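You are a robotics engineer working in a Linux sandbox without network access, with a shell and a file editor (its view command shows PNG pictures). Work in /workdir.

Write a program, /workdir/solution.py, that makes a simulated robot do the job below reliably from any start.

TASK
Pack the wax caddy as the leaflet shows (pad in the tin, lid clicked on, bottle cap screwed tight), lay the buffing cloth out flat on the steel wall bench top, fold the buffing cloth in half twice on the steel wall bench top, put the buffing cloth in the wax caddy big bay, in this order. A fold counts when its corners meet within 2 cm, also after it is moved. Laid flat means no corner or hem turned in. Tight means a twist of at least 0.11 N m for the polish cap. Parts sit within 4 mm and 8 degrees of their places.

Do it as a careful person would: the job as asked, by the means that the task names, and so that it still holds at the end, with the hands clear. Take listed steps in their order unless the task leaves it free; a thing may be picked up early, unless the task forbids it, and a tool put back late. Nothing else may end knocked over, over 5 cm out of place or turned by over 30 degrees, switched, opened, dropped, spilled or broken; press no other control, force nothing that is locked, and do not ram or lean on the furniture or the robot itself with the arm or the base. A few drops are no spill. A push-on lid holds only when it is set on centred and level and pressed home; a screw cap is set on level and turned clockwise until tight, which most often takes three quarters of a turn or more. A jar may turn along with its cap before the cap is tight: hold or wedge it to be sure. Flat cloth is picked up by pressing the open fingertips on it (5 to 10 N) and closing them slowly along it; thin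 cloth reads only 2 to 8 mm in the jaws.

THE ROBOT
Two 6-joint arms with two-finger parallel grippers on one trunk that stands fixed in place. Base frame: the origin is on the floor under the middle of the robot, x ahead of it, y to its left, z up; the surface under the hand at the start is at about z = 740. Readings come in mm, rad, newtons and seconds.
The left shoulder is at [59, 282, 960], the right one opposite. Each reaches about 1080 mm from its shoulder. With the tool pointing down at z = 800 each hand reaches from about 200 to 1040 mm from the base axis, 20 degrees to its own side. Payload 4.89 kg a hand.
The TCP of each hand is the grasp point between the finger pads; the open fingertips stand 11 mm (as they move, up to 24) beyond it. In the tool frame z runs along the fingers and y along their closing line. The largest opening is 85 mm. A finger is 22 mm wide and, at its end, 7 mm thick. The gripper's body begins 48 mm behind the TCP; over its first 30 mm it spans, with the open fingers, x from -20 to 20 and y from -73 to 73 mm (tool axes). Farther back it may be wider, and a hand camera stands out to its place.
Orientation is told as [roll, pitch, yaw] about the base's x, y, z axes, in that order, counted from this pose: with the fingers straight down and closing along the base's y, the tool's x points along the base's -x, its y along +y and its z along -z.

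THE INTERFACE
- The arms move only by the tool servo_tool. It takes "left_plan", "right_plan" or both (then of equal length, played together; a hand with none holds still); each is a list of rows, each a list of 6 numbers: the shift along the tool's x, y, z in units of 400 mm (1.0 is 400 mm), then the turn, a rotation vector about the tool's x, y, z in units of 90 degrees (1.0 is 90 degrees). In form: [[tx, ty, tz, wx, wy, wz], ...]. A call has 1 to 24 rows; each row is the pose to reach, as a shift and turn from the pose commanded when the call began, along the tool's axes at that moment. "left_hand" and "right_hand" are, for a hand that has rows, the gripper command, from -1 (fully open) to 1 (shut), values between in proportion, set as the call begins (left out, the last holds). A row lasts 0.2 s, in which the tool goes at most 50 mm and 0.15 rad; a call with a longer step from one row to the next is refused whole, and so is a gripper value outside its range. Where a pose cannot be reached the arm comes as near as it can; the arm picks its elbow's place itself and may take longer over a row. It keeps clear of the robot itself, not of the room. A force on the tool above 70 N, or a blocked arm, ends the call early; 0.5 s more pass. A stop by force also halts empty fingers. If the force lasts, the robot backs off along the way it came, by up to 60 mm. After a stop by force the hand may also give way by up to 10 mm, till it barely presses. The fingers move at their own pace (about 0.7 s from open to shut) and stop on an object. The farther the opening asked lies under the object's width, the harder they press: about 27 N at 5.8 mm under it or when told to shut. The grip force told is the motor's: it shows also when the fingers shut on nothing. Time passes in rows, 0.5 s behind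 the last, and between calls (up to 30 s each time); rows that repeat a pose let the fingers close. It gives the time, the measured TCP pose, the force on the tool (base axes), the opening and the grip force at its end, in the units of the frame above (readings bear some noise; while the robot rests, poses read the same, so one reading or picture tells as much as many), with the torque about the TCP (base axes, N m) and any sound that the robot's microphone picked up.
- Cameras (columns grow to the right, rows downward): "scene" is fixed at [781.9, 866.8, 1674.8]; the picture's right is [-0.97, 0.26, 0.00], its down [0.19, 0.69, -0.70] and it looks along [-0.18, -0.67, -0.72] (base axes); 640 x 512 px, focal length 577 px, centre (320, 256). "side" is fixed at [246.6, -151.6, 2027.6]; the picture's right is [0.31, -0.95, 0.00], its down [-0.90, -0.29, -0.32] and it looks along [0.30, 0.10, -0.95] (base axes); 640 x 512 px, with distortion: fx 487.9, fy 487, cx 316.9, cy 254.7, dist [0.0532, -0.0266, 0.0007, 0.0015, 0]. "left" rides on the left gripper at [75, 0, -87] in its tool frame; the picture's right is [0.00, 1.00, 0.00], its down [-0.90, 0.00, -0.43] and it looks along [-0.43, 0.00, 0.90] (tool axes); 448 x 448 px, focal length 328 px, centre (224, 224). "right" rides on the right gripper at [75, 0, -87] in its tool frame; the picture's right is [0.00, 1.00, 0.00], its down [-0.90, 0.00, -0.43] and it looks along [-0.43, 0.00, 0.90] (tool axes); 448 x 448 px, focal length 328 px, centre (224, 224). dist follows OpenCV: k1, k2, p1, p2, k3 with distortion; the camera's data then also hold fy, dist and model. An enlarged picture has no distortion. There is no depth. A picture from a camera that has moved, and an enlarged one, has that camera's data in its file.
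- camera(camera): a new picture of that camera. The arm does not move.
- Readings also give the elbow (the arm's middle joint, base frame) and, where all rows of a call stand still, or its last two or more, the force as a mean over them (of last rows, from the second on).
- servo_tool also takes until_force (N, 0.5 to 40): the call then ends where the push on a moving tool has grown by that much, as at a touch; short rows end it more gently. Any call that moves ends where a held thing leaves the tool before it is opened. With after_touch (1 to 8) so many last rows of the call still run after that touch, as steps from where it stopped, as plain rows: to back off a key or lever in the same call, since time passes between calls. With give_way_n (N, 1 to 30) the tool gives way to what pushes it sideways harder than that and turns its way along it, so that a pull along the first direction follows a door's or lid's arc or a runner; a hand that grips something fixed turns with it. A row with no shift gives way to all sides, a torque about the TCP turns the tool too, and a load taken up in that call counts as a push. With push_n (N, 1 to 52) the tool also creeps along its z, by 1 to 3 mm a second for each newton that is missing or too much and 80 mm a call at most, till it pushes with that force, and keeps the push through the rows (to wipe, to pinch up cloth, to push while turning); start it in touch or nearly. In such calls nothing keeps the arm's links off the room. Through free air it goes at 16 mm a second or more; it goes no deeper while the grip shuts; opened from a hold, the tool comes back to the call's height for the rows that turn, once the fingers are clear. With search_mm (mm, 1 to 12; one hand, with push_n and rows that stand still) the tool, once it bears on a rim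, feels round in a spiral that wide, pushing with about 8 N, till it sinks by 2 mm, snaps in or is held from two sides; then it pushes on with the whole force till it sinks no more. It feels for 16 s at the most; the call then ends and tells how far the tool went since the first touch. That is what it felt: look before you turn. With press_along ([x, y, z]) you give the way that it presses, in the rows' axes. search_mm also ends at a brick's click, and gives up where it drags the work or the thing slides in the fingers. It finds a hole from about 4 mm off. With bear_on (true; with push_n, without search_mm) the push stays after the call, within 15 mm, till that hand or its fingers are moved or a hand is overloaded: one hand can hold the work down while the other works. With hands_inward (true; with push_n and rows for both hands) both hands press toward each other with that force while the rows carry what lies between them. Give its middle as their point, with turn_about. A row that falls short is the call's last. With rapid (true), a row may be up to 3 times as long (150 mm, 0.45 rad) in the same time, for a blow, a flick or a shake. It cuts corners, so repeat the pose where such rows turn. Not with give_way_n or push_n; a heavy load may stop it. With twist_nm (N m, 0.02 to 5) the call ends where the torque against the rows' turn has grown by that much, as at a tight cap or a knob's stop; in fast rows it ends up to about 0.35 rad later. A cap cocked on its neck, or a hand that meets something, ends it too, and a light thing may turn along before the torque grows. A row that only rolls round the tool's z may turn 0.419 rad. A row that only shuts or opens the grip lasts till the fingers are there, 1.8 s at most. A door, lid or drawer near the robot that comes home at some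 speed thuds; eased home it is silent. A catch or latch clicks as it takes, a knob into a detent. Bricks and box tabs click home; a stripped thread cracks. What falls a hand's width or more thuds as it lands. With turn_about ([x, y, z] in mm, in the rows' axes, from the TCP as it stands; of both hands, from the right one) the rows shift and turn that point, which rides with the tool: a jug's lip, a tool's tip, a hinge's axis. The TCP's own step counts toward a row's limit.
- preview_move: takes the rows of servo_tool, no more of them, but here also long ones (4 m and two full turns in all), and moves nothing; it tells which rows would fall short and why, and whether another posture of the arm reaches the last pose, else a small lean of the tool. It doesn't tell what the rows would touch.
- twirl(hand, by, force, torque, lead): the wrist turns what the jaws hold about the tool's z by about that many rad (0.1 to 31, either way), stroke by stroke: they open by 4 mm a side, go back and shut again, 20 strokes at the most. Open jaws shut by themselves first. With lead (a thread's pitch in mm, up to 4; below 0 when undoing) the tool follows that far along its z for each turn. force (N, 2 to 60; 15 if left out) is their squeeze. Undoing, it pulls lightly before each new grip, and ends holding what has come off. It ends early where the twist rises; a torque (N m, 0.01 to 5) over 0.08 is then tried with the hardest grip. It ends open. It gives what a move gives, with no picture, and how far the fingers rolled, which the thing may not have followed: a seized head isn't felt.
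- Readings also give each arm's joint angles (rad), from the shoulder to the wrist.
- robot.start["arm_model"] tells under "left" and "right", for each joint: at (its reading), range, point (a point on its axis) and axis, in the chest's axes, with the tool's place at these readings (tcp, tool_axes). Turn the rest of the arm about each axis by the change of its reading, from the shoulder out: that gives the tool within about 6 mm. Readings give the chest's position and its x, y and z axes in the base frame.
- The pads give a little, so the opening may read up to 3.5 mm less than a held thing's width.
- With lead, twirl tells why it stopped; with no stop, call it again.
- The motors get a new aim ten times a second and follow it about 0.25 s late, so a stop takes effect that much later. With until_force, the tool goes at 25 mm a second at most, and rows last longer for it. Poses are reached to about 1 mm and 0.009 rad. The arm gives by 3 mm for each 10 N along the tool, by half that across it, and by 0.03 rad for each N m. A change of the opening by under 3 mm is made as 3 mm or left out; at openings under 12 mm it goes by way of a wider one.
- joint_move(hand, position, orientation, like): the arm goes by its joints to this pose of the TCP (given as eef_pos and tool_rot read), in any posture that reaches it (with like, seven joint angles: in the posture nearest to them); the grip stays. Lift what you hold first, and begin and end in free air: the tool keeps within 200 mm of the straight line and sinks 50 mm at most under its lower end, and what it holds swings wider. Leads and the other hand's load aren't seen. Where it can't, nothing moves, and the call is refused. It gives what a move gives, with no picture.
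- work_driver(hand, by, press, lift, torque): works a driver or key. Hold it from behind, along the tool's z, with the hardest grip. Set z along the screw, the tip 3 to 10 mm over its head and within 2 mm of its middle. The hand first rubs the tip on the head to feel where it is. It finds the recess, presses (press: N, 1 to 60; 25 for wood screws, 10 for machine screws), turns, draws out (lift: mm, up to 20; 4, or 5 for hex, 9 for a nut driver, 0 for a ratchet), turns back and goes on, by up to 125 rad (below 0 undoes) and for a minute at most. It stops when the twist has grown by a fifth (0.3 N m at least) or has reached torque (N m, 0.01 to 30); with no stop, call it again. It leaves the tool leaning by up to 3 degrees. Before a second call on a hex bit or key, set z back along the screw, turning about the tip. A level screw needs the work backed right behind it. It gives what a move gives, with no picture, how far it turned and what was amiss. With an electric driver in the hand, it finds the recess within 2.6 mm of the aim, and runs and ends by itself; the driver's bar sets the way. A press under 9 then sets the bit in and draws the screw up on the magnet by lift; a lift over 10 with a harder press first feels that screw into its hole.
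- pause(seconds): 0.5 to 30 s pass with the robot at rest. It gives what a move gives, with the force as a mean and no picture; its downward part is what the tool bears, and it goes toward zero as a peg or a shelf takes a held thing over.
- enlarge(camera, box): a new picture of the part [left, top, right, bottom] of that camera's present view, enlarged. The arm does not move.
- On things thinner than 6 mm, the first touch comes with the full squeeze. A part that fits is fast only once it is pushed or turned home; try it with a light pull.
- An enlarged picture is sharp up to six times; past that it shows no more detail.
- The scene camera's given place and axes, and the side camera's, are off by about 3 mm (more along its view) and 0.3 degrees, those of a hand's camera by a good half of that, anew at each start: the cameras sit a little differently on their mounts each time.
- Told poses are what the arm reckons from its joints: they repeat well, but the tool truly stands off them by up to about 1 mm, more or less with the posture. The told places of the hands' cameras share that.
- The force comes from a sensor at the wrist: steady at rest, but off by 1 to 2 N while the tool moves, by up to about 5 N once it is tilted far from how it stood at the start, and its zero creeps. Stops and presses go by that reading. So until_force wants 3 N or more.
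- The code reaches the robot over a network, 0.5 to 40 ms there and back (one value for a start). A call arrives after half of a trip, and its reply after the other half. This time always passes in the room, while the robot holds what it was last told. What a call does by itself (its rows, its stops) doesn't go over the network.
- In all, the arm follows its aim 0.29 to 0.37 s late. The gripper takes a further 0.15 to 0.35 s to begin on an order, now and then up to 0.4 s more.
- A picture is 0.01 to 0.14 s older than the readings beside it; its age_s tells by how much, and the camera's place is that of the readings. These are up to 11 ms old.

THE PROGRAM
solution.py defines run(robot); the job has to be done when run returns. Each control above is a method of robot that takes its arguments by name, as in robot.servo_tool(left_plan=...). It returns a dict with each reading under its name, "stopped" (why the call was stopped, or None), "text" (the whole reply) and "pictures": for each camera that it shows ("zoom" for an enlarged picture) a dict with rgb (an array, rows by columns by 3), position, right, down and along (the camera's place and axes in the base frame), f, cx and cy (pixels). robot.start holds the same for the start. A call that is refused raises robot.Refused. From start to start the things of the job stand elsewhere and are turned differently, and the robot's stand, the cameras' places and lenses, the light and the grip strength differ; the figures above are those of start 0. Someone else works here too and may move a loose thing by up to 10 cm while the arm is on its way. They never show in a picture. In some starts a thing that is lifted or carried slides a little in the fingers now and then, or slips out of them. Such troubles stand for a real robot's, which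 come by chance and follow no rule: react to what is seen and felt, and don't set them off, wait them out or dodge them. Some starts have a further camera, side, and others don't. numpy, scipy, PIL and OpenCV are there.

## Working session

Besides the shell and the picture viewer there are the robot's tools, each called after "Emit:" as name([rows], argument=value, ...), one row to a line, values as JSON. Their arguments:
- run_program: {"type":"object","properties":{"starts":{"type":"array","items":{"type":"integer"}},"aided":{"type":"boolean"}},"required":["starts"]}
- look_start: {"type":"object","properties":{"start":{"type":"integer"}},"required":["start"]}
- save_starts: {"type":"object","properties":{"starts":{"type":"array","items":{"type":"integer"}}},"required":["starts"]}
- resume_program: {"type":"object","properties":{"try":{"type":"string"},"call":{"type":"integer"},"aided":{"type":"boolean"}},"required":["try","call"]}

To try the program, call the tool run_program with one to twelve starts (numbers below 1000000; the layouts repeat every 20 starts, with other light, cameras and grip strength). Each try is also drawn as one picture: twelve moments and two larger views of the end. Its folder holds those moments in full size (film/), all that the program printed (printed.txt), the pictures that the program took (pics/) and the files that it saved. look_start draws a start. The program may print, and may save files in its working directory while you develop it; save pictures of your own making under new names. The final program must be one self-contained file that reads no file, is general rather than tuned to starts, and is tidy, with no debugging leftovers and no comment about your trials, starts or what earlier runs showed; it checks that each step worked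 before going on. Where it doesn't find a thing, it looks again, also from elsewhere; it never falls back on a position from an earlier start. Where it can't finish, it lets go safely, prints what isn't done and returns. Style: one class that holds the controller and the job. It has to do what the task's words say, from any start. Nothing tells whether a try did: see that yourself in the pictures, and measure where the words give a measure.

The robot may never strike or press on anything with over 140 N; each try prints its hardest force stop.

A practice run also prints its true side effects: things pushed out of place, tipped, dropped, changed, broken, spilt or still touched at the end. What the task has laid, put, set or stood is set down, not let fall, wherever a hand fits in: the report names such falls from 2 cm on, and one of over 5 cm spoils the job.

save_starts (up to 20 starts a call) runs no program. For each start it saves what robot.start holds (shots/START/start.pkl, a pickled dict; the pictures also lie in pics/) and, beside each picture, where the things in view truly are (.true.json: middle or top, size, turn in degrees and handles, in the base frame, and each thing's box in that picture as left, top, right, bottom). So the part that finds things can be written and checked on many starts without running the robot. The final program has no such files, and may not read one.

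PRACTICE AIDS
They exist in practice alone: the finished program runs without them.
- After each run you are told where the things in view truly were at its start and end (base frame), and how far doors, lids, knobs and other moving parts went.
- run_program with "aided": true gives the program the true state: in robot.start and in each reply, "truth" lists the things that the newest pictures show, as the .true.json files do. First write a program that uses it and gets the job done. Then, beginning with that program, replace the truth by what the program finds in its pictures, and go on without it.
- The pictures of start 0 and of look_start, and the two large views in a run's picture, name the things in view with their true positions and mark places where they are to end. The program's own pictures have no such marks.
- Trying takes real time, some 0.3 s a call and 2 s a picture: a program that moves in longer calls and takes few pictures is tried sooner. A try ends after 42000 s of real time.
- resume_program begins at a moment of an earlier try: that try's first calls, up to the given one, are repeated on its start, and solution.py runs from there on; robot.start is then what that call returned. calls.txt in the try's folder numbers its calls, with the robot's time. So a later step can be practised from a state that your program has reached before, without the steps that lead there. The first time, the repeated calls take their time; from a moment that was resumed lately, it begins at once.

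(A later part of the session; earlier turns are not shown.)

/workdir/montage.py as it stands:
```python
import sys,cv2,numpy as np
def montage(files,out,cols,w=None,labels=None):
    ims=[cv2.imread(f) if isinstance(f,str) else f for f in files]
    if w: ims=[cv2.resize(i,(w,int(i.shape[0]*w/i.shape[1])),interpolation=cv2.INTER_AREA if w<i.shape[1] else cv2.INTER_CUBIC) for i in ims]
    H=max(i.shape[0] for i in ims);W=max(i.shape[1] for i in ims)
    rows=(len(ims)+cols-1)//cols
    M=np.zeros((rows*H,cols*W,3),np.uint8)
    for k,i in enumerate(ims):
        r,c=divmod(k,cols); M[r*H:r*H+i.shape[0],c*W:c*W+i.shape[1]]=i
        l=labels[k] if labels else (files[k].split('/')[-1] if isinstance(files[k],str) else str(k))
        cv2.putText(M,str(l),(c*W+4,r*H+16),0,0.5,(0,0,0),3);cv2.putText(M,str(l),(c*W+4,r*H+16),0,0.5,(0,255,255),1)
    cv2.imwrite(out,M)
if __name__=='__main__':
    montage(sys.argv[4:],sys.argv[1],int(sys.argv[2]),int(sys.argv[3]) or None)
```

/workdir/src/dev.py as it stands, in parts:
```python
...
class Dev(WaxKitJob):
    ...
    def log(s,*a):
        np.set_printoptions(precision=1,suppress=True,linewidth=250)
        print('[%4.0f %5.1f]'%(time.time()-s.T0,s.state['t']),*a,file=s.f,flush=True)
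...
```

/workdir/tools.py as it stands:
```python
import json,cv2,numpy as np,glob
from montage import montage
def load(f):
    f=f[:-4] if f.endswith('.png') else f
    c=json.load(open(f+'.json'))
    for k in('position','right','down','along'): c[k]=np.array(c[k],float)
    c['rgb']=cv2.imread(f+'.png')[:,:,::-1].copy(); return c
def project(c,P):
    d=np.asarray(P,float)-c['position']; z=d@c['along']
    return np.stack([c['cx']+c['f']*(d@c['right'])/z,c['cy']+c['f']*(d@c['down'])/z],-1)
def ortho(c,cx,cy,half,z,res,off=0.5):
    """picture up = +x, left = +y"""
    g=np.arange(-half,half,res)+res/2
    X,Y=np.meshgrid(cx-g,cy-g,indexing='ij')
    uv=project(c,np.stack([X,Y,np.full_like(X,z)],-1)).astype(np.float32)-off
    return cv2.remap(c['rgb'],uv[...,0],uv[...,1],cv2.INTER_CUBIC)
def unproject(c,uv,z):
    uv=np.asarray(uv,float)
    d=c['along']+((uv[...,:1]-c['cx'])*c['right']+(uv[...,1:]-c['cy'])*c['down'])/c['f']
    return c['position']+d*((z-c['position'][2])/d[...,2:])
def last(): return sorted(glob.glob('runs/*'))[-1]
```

Emit:
run_program(starts=[0,1,2,3,4,5,6,8,9,10,13,17], aided=true)

```text
start 0: the program ran to its end; ended at 310 s after 190 calls; force stops 0; side effects: wx pad on the floor; wx cap on the floor; picture: runs/014_start0/film.png
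truly, at the start (base frame, mm): paste wax tin middle [597.0, 390.0, 759.0], turned 129.0 degrees; polish bottle middle [530.0, 265.0, 784.0], turned 117.0 degrees; detail brush middle [672.0, 163.0, 778.0], turned -102.0 degrees; applicator pad middle [622.0, -25.0, 748.0], turned 128.0 degrees; wax tin lid middle [555.0, 167.0, 752.0], turned 110.0 degrees; polish cap middle [729.0, 4.0, 748.0], turned -41.0 degrees; buffing cloth middle [817.0, 313.0, 755.0], its own corners [[843.0, 354.0, 741.0], [905.0, 299.0, 758.0], [734.0, 218.0, 742.0], [780.0, 389.0, 741.0]], 30% lying open; steel wall bench top top [680.0, -45.0, 740.0], turned -90.0 degrees; wax caddy big bay top [691.0, -380.0, 744.0], turned -90.0 degrees; wax caddy middle [730.0, -380.0, 755.0], turned -90.0 degrees; leaflet middle [936.0, -19.0, 873.0], turned -93.0 degrees
truly, at the end (base frame, mm): paste wax tin middle [520.0, 658.0, 759.0], turned 121.0 degrees; polish bottle middle [419.0, 655.0, 784.0], turned 124.0 degrees; detail brush middle [440.0, 624.0, 754.0], turned -42.0 degrees; applicator pad middle [364.0, -697.0, 8.0], turned 119.0 degrees; wax tin lid middle [680.0, 656.0, 752.0], turned 52.0 degrees; polish cap middle [316.0, -774.0, 9.0], turned 37.0 degrees; buffing cloth middle [681.0, -376.0, 755.0], its own corners [[731.0, -294.0, 745.0], [711.0, -318.0, 745.0], [733.0, -296.0, 746.0], [736.0, -328.0, 745.0]], 23% lying open; steel wall bench top top [680.0, -45.0, 740.0], turned -90.0 degrees; wax caddy big bay top [691.0, -380.0, 744.0], turned -90.0 degrees; wax caddy middle [730.0, -380.0, 755.0], turned -90.0 degrees; leaflet middle [936.0, -19.0, 873.0], turned -93.0 degrees

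start 1: the program ran to its end; ended at 279 s after 174 calls; force stops 0; side effects: none; picture: runs/014_start1/film.png
truly, at the start (base frame, mm): paste wax tin middle [470.0, 152.0, 759.0], turned 173.0 degrees; polish bottle middle [583.0, 319.0, 784.0], turned 53.0 degrees; detail brush middle [505.0, 300.0, 778.0], turned 169.0 degrees; applicator pad middle [590.0, 191.0, 748.0], turned -29.0 degrees; wax tin lid middle [423.0, 361.0, 752.0], turned -121.0 degrees; polish cap middle [430.0, 280.0, 748.0], turned -138.0 degrees; buffing cloth middle [786.0, 321.0, 756.0], its own corners [[857.0, 378.0, 741.0], [867.0, 270.0, 757.0], [672.0, 303.0, 741.0], [789.0, 418.0, 741.0]], 31% lying open; steel wall bench top top [630.0, -45.0, 740.0], turned -90.0 degrees; wax caddy big bay top [641.0, -380.0, 744.0], turned -90.0 degrees; wax caddy middle [680.0, -380.0, 755.0], turned -90.0 degrees; leaflet middle [900.0, -16.0, 873.0], turned -89.0 degrees
truly, at the end (base frame, mm): paste wax tin middle [520.0, 655.0, 759.0], turned 163.0 degrees; polish bottle middle [431.0, 586.0, 759.0], turned 11.0 degrees; detail brush middle [490.0, 609.0, 754.0], turned -157.0 degrees; applicator pad middle [584.0, 667.0, 748.0], turned -62.0 degrees; wax tin lid middle [661.0, 656.0, 752.0], turned -54.0 degrees; polish cap middle [671.0, 661.0, 752.0], turned -140.0 degrees; buffing cloth middle [656.0, -390.0, 757.0], its own corners [[726.0, -372.0, 767.0], [721.0, -416.0, 749.0], [723.0, -322.0, 745.0], [723.0, -301.0, 745.0]], 28% lying open; steel wall bench top top [630.0, -45.0, 740.0], turned -90.0 degrees; wax caddy big bay top [641.0, -380.0, 744.0], turned -90.0 degrees; wax caddy middle [680.0, -380.0, 755.0], turned -90.0 degrees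; leaflet middle [900.0, -16.0, 873.0], turned -89.0 degrees

start 2: the program ran to its end; ended at 234 s after 147 calls; force stops 0; side effects: wx pad on the floor; wx brush on the floor; picture: runs/014_start2/film.png
truly, at the start (base frame, mm): paste wax tin middle [665.0, 128.0, 759.0], turned -11.0 degrees; polish bottle middle [497.0, 400.0, 784.0], turned 56.0 degrees; detail brush middle [474.0, 272.0, 778.0], turned 120.0 degrees; applicator pad middle [567.0, -28.0, 748.0], turned 129.0 degrees; wax tin lid middle [533.0, 161.0, 752.0], turned -38.0 degrees; polish cap middle [607.0, 279.0, 748.0], turned -63.0 degrees; buffing cloth middle [801.0, 382.0, 755.0], its own corners [[849.0, 439.0, 741.0], [905.0, 378.0, 760.0], [717.0, 321.0, 742.0], [752.0, 449.0, 741.0]], 30% lying open; steel wall bench top top [680.0, 5.0, 740.0], turned -90.0 degrees; wax caddy big bay top [691.0, -330.0, 744.0], turned -90.0 degrees; wax caddy middle [730.0, -330.0, 755.0], turned -90.0 degrees
truly, at the end (base frame, mm): paste wax tin middle [510.0, 693.0, 767.0], turned -10.0 degrees; polish bottle middle [459.0, 648.0, 759.0], turned 34.0 degrees; detail brush middle [152.0, 332.0, 14.0], turned -90.0 degrees; applicator pad middle [340.0, -649.0, 8.0], turned 122.0 degrees; wax tin lid middle [576.0, 709.0, 752.0], turned -11.0 degrees; polish cap middle [599.0, 646.0, 749.0], turned 22.0 degrees; buffing cloth middle [682.0, -326.0, 750.0], its own corners [[734.0, -262.0, 745.0], [751.0, -252.0, 746.0], [768.0, -260.0, 748.0], [744.0, -264.0, 745.0]], 27% lying open; steel wall bench top top [680.0, 5.0, 740.0], turned -90.0 degrees; wax caddy big bay top [691.0, -330.0, 744.0], turned -90.0 degrees; wax caddy middle [730.0, -330.0,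 755.0], turned -90.0 degrees; leaflet middle [969.0, 79.0, 873.0], turned -87.0 degrees

start 3: the program ran to its end; ended at 308 s after 188 calls; force stops 0; side effects: wx tin on the floor; wx lid on the floor; picture: runs/014_start3/film.png
truly, at the start (base frame, mm): paste wax tin middle [344.0, -13.0, 759.0], turned -151.0 degrees; polish bottle middle [374.0, 242.0, 784.0], turned -1.0 degrees; detail brush middle [645.0, 124.0, 778.0], turned -98.0 degrees; applicator pad middle [719.0, 142.0, 748.0], turned -101.0 degrees; wax tin lid middle [513.0, -5.0, 752.0], turned -98.0 degrees; polish cap middle [614.0, 342.0, 748.0], turned 8.0 degrees; buffing cloth middle [750.0, 307.0, 755.0], its own corners [[789.0, 347.0, 741.0], [849.0, 297.0, 753.0], [647.0, 235.0, 741.0], [713.0, 393.0, 741.0]], 32% lying open; steel wall bench top top [630.0, -45.0, 740.0], turned -90.0 degrees; wax caddy big bay top [641.0, -380.0, 744.0], turned -90.0 degrees; wax caddy middle [680.0, -380.0, 755.0], turned -90.0 degrees
truly, at the end (base frame, mm): paste wax tin middle [322.0, -711.0, 19.0], turned -128.0 degrees; polish bottle middle [419.0, 655.0, 784.0], turned -1.0 degrees; detail brush middle [558.0, 739.0, 753.0], turned -91.0 degrees; applicator pad middle [512.0, 529.0, 748.0], turned -89.0 degrees; wax tin lid middle [467.0, -656.0, 12.0], turned 1.0 degrees; polish cap middle [625.0, 585.0, 748.0], turned 1.0 degrees; buffing cloth middle [632.0, -382.0, 752.0], its own corners [[702.0, -323.0, 745.0], [685.0, -342.0, 756.0], [703.0, -312.0, 768.0], [687.0, -321.0, 766.0]], 24% lying open; steel wall bench top top [630.0, -45.0, 740.0], turned -90.0 degrees; wax caddy big bay top [641.0, -380.0, 744.0], turned -90.0 degrees; wax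 caddy middle [680.0, -380.0, 755.0], turned -90.0 degrees; leaflet middle [908.0, 39.0, 873.0], turned -86.0 degrees

start 4: the program ran to its end; ended at 287 s after 184 calls; force stops 0; side effects: none; picture: runs/014_start4/film.png
truly, at the start (base frame, mm): paste wax tin middle [478.0, 35.0, 759.0], turned 59.0 degrees; polish bottle middle [514.0, 334.0, 784.0], turned -104.0 degrees; detail brush middle [409.0, 270.0, 778.0], turned 115.0 degrees; applicator pad middle [410.0, 118.0, 748.0], turned 113.0 degrees; wax tin lid middle [658.0, 84.0, 752.0], turned -117.0 degrees; polish cap middle [560.0, 126.0, 748.0], turned -124.0 degrees; buffing cloth middle [687.0, 382.0, 754.0], its own corners [[722.0, 429.0, 741.0], [790.0, 377.0, 753.0], [604.0, 307.0, 741.0], [634.0, 451.0, 741.0]], 33% lying open; steel wall bench top top [580.0, 5.0, 740.0], turned -90.0 degrees; wax caddy big bay top [591.0, -330.0, 744.0], turned -90.0 degrees; wax caddy middle [630.0, -330.0, 755.0], turned -90.0 degrees; leaflet middle [857.0, 51.0, 873.0], turned -92.0 degrees
truly, at the end (base frame, mm): paste wax tin middle [479.0, 15.0, 759.0], turned 36.0 degrees; polish bottle middle [507.0, 371.0, 784.0], turned -101.0 degrees; detail brush middle [420.0, 695.0, 754.0], turned 102.0 degrees; applicator pad middle [591.0, 700.0, 748.0], turned 76.0 degrees; wax tin lid middle [517.0, 704.0, 752.0], turned -127.0 degrees; polish cap middle [747.0, 798.0, 753.0], turned 179.0 degrees; buffing cloth middle [583.0, -326.0, 755.0], its own corners [[662.0, -250.0, 745.0], [630.0, -290.0, 758.0], [626.0, -276.0, 745.0], [624.0, -273.0, 745.0]], 25% lying open; steel wall bench top top [580.0, 5.0, 740.0], turned -90.0 degrees; wax caddy big bay top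 [591.0, -330.0, 744.0], turned -90.0 degrees; wax caddy middle [630.0, -330.0, 755.0], turned -90.0 degrees; leaflet middle [857.0, 51.0, 873.0], turned -92.0 degrees

start 5: the program ran to its end; ended at 184 s after 111 calls; force stops 0; side effects: wx pad on the floor; wx lid on the floor; picture: runs/014_start5/film.png
truly, at the start (base frame, mm): paste wax tin middle [663.0, 386.0, 759.0], turned -168.0 degrees; polish bottle middle [537.0, 373.0, 784.0], turned -19.0 degrees; detail brush middle [593.0, 313.0, 778.0], turned -116.0 degrees; applicator pad middle [796.0, -22.0, 748.0], turned -65.0 degrees; wax tin lid middle [595.0, 28.0, 752.0], turned -163.0 degrees; polish cap middle [459.0, 127.0, 748.0], turned 60.0 degrees; buffing cloth middle [824.0, 311.0, 757.0], its own corners [[868.0, 378.0, 741.0], [912.0, 295.0, 753.0], [723.0, 238.0, 742.0], [807.0, 396.0, 741.0]], 31% lying open; steel wall bench top top [680.0, -45.0, 740.0], turned -90.0 degrees; wax caddy big bay top [691.0, -380.0, 744.0], turned -90.0 degrees; wax caddy middle [730.0, -380.0, 755.0], turned -90.0 degrees; leaflet middle [953.0, 13.0, 873.0], turned -92.0 degrees
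truly, at the end (base frame, mm): paste wax tin middle [527.0, 635.0, 768.0], turned -160.0 degrees; polish bottle middle [403.0, 725.0, 759.0], turned 16.0 degrees; detail brush middle [500.0, 701.0, 754.0], turned 148.0 degrees; applicator pad middle [332.0, -734.0, 8.0], turned 85.0 degrees; wax tin lid middle [276.0, -640.0, 12.0], turned -170.0 degrees; polish cap middle [628.0, 612.0, 749.0], turned 48.0 degrees; buffing cloth middle [639.0, 41.0, 747.0], its own corners [[562.0, -81.0, 741.0], [634.0, 109.0, 741.0], [703.0, 155.0, 743.0], [699.0, -107.0, 741.0]], 45% lying open; steel wall bench top top [680.0, -45.0, 740.0], turned -90.0 degrees; wax caddy big bay top [691.0, -380.0, 744.0], turned -90.0 degrees; wax caddy middle [730.0, -380.0, 755.0], turned -90.0 degrees; leaflet middle [953.0, 13.0, 873.0], turned -92.0 degrees

start 6: the program ran to its end; ended at 143 s after 100 calls; force stops 3, the hardest at 87 N; side effects: wx tin on the floor; picture: runs/014_start6/film.png
truly, at the start (base frame, mm): paste wax tin middle [650.0, -6.0, 759.0], turned -145.0 degrees; polish bottle middle [304.0, 206.0, 784.0], turned -78.0 degrees; detail brush middle [589.0, 395.0, 778.0], turned 1.0 degrees; applicator pad middle [488.0, 105.0, 748.0], turned -40.0 degrees; wax tin lid middle [442.0, 279.0, 752.0], turned -15.0 degrees; polish cap middle [374.0, 361.0, 748.0], turned -137.0 degrees; buffing cloth middle [724.0, 301.0, 754.0], its own corners [[763.0, 344.0, 741.0], [825.0, 285.0, 763.0], [630.0, 220.0, 742.0], [684.0, 373.0, 741.0]], 31% lying open; steel wall bench top top [580.0, -45.0, 740.0], turned -90.0 degrees; wax caddy big bay top [591.0, -380.0, 744.0], turned -90.0 degrees; wax caddy middle [630.0, -380.0, 755.0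], turned -90.0 degrees; leaflet middle [871.0, -34.0, 873.0], turned -91.0 degrees
truly, at the end (base frame, mm): paste wax tin middle [331.0, -726.0, 19.0], turned -161.0 degrees; polish bottle middle [421.0, 655.0, 784.0], turned -80.0 degrees; detail brush middle [470.0, 656.0, 778.0], turned 4.0 degrees; applicator pad middle [609.0, 608.0, 748.0], turned -39.0 degrees; wax tin lid middle [499.0, 696.0, 752.0], turned -10.0 degrees; polish cap middle [641.0, 699.0, 749.0], turned 102.0 degrees; buffing cloth middle [371.0, -2.0, 752.0], its own corners [[434.0, 109.0, 741.0], [490.0, 48.0, 754.0], [278.0, -92.0, 744.0], [314.0, 66.0, 741.0]], 34% lying open; steel wall bench top top [580.0, -45.0, 740.0], turned -90.0 degrees; wax caddy big bay top [591.0, -380.0, 744.0], turned -90.0 degrees

start 8: the program ran to its end; ended at 263 s after 167 calls; force stops 0; side effects: none; picture: runs/014_start8/film.png
truly, at the start (base frame, mm): paste wax tin middle [433.0, 392.0, 759.0], turned -81.0 degrees; polish bottle middle [491.0, 96.0, 784.0], turned 167.0 degrees; detail brush middle [313.0, 238.0, 778.0], turned 140.0 degrees; applicator pad middle [411.0, 183.0, 748.0], turned 99.0 degrees; wax tin lid middle [619.0, 190.0, 752.0], turned -25.0 degrees; polish cap middle [449.0, 531.0, 748.0], turned 170.0 degrees; buffing cloth middle [703.0, 472.0, 756.0], its own corners [[739.0, 510.0, 741.0], [790.0, 442.0, 757.0], [600.0, 416.0, 741.0], [704.0, 565.0, 741.0]], 31% lying open; steel wall bench top top [580.0, 55.0, 740.0], turned -90.0 degrees; wax caddy big bay top [591.0, -280.0, 744.0], turned -90.0 degrees; leaflet middle [828.0, 82.0, 873.0], turned -85.0 degrees; wax caddy middle [630.0, -280.0, 755.0], turned -90.0 degrees
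truly, at the end (base frame, mm): paste wax tin middle [479.0, 712.0, 759.0], turned -36.0 degrees; polish bottle middle [414.0, 682.0, 759.0], turned -148.0 degrees; detail brush middle [725.0, 874.0, 753.0], turned -102.0 degrees; applicator pad middle [618.0, 753.0, 748.0], turned 103.0 degrees; wax tin lid middle [559.0, 750.0, 752.0], turned -26.0 degrees; polish cap middle [597.0, 855.0, 748.0], turned 163.0 degrees; buffing cloth middle [588.0, -288.0, 755.0], its own corners [[654.0, -210.0, 745.0], [659.0, -229.0, 745.0], [612.0, -230.0, 745.0], [659.0, -262.0, 745.0]], 22% lying open; steel wall bench top top [580.0, 55.0, 740.0], turned -90.0 degrees; wax caddy big bay top [591.0, -280.0, 744.0], turned -90.0 degrees; wax caddy middle [630.0, -280.0, 755.0], turned -90.0 degrees; leaflet middle [828.0, 82.0, 873.0], turned -85.0 degrees

start 9: the program ran to its end; ended at 233 s after 148 calls; force stops 0; side effects: wx pad on the floor; wx lid on the floor; picture: runs/014_start9/film.png
truly, at the start (base frame, mm): paste wax tin middle [349.0, 9.0, 759.0], turned -133.0 degrees; polish bottle middle [599.0, 415.0, 784.0], turned -73.0 degrees; detail brush middle [533.0, 104.0, 778.0], turned 96.0 degrees; applicator pad middle [615.0, 2.0, 748.0], turned 41.0 degrees; wax tin lid middle [465.0, -93.0, 752.0], turned 160.0 degrees; polish cap middle [410.0, 306.0, 748.0], turned 168.0 degrees; buffing cloth middle [750.0, 256.0, 756.0], its own corners [[792.0, 294.0, 741.0], [835.0, 230.0, 764.0], [659.0, 217.0, 742.0], [714.0, 344.0, 741.0]], 30% lying open; steel wall bench top top [630.0, -95.0, 740.0], turned -90.0 degrees; wax caddy big bay top [641.0, -430.0, 744.0], turned -90.0 degrees; wax caddy middle [680.0, -430.0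, 755.0], turned -90.0 degrees; leaflet middle [883.0, -51.0, 873.0], turned -100.0 degrees
truly, at the end (base frame, mm): paste wax tin middle [339.0, -217.0, 767.0], turned -179.0 degrees; polish bottle middle [419.0, 671.0, 759.0], turned 2.0 degrees; detail brush middle [507.0, 520.0, 753.0], turned 76.0 degrees; applicator pad middle [327.0, -774.0, 8.0], turned 29.0 degrees; wax tin lid middle [311.0, -839.0, 12.0], turned 164.0 degrees; polish cap middle [591.0, 729.0, 749.0], turned -84.0 degrees; buffing cloth middle [652.0, -439.0, 757.0], its own corners [[684.0, -352.0, 745.0], [717.0, -354.0, 745.0], [743.0, -421.0, 754.0], [716.0, -496.0, 745.0]], 29% lying open; steel wall bench top top [630.0, -95.0, 740.0], turned -90.0 degrees; wax caddy big bay top [641.0, -430.0, 744.0], turned -90.0 degrees; wax caddy middle [680.0, -430.0, 755.0], turned -90.0 degrees; leaflet middle [883.0, -51.0, 873.0], turned -100.0 degrees; wing nut middle [560.0, 720.0, 750.0], turned -90.0 degrees

start 10: the program ran to its end; ended at 168 s after 93 calls; force stops 0; side effects: wx lid on the floor; picture: runs/014_start10/film.png
truly, at the start (base frame, mm): paste wax tin middle [609.0, -40.0, 759.0], turned -131.0 degrees; polish bottle middle [535.0, 363.0, 784.0], turned 156.0 degrees; detail brush middle [593.0, 415.0, 778.0], turned -92.0 degrees; applicator pad middle [482.0, 114.0, 748.0], turned 45.0 degrees; wax tin lid middle [302.0, 46.0, 752.0], turned 41.0 degrees; polish cap middle [406.0, 316.0, 748.0], turned -37.0 degrees; buffing cloth middle [716.0, 343.0, 755.0], its own corners [[739.0, 416.0, 741.0], [818.0, 358.0, 762.0], [643.0, 236.0, 741.0], [666.0, 417.0, 741.0]], 31% lying open; steel wall bench top top [580.0, -45.0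, 740.0], turned -90.0 degrees; wax caddy big bay top [591.0, -380.0, 744.0], turned -90.0 degrees; wax caddy middle [630.0, -380.0, 755.0], turned -90.0 degrees; leaflet middle [863.0, 0.0, 873.0], turned -84.0 degrees
truly, at the end (base frame, mm): paste wax tin middle [550.0, -68.0, 759.0], turned -132.0 degrees; polish bottle middle [420.0, 655.0, 784.0], turned 154.0 degrees; detail brush middle [472.0, 717.0, 754.0], turned 178.0 degrees; applicator pad middle [524.0, 677.0, 748.0], turned -58.0 degrees; wax tin lid middle [153.0, -291.0, 12.0], turned -167.0 degrees; polish cap middle [568.0, 650.0, 748.0], turned -37.0 degrees; buffing cloth middle [385.0, -1.0, 748.0], its own corners [[410.0, 95.0, 741.0], [486.0, 81.0, 743.0], [428.0, -33.0, 741.0], [221.0, -103.0, 743.0]], 47% lying open; steel wall bench top top [580.0, -45.0, 740.0], turned -90.0 degrees; wax caddy big bay top [591.0, -380.0, 744.0], turned -90.0 degrees; wax caddy middle [630.0, -380.0, 755.0], turned -90.0 degrees

start 13: the program crashed; ended at 94 s after 60 calls; force stops 0; side effects: wx bottle on the floor; picture: runs/014_start13/film.png
truly, at the start (base frame, mm): paste wax tin middle [456.0, -11.0, 759.0], turned -91.0 degrees; polish bottle middle [615.0, 4.0, 784.0], turned -109.0 degrees; detail brush middle [616.0, 484.0, 778.0], turned 80.0 degrees; applicator pad middle [602.0, 265.0, 748.0], turned -20.0 degrees; wax tin lid middle [512.0, 79.0, 752.0], turned 156.0 degrees; polish cap middle [733.0, 83.0, 748.0], turned 71.0 degrees; buffing cloth middle [810.0, 313.0, 755.0], its own corners [[852.0, 398.0, 741.0], [908.0, 325.0, 759.0], [739.0, 238.0, 741.0], [780.0, 383.0, 742.0]], 30% lying open; steel wall bench top top [680.0, -45.0,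 740.0], turned -90.0 degrees; wax caddy big bay top [691.0, -380.0, 744.0], turned -90.0 degrees; wax caddy middle [730.0, -380.0, 755.0], turned -90.0 degrees; leaflet middle [934.0, -34.0, 873.0], turned -92.0 degrees
truly, at the end (base frame, mm): 
Traceback (most recent call last):
  File "solution.py", line 311, in run
    r=spread(s,P,C,kind,yc)
  File "solution.py", line 240, in spread
    E=exposure(s,P,C); far=lambda i:max(0,120-np.linalg.norm(C[i,:2]-C[(i+1)%4,:2]))/50
  File "solution.py", line 231, in exposure
    for c in C:
             ^
TypeError: 'NoneType' object is not iterable

start 17: the program ran to its end; ended at 240 s after 148 calls; force stops 0; side effects: wx pad on the floor; wx brush on the floor; picture: runs/014_start17/film.png
truly, at the start (base frame, mm): paste wax tin middle [315.0, 226.0, 759.0], turned -13.0 degrees; polish bottle middle [381.0, 89.0, 784.0], turned -30.0 degrees; detail brush middle [553.0, -55.0, 778.0], turned 151.0 degrees; applicator pad middle [484.0, 33.0, 748.0], turned 39.0 degrees; wax tin lid middle [482.0, 159.0, 752.0], turned 117.0 degrees; polish cap middle [477.0, 271.0, 748.0], turned -117.0 degrees; buffing cloth middle [750.0, 304.0, 754.0], its own corners [[784.0, 355.0, 741.0], [851.0, 304.0, 755.0], [657.0, 223.0, 741.0], [699.0, 378.0, 741.0]], 31% lying open; steel wall bench top top [580.0, -45.0, 740.0], turned -90.0 degrees; wax caddy big bay top [591.0, -380.0, 744.0], turned -90.0 degrees; wax caddy middle [630.0, -380.0, 755.0], turned -90.0 degrees; leaflet middle [859.0, 15.0, 873.0], turned -95.0 degrees
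truly, at the end (base frame, mm): paste wax tin middle [470.0, 650.0, 759.0], turned -6.0 degrees; polish bottle middle [419.0, 657.0, 784.0], turned -37.0 degrees; detail brush middle [352.0, -564.0, 14.0], turned 177.0 degrees; applicator pad middle [331.0, -725.0, 8.0], turned 17.0 degrees; wax tin lid middle [686.0, 686.0, 752.0], turned 81.0 degrees; polish cap middle [570.0, 659.0, 748.0], turned -118.0 degrees; buffing cloth middle [589.0, -378.0, 750.0], its own corners [[649.0, -305.0, 751.0], [658.0, -309.0, 747.0], [659.0, -305.0, 745.0], [639.0, -304.0, 745.0]], 25% lying open; steel wall bench top top [580.0, -45.0, 740.0], turned -90.0 degrees; wax caddy big bay top [591.0, -380.0, 744.0], turned -90.0 degrees; wax caddy middle [630.0, -380.0, 755.0], turned -90.0 degrees; leaflet middle [859.0, 15.0, 873.0], turned -95.0 degrees
```

```bash
cd /workdir
python3 - <<'E'
from tools import *
import os,re
for name,ks in (('m1.png',(0,1,2,3,4,5)),('m2.png',(6,8,9,10,13,17))):
    L=[];lab=[]
    for k in ks:
        d=f'runs/014_start{k}'; tags=[t for t in re.findall(r'\] ([b-f]\d?) \[',open(d+'/log.txt').read())]
        v=re.findall(r'variant (.*)',open(d+'/log.txt').read())[0]
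        tags=[t for t in tags if t[0]!='f'][:7]
        for i in range(7):
            if i<len(tags):
                c=load(f'{d}/{tags[i]}_0'); L.append(c['rgb'][50:400,50:400,::-1].copy()); lab.append(f"{v if i==0 else ''} {tags[i]} {c['cloth']['lies_open']}")
            else: L.append(np.zeros((350,350,3),np.uint8)); lab.append('')
    montage(L,name,7,270,lab)
E
```

```text
(no output)
```

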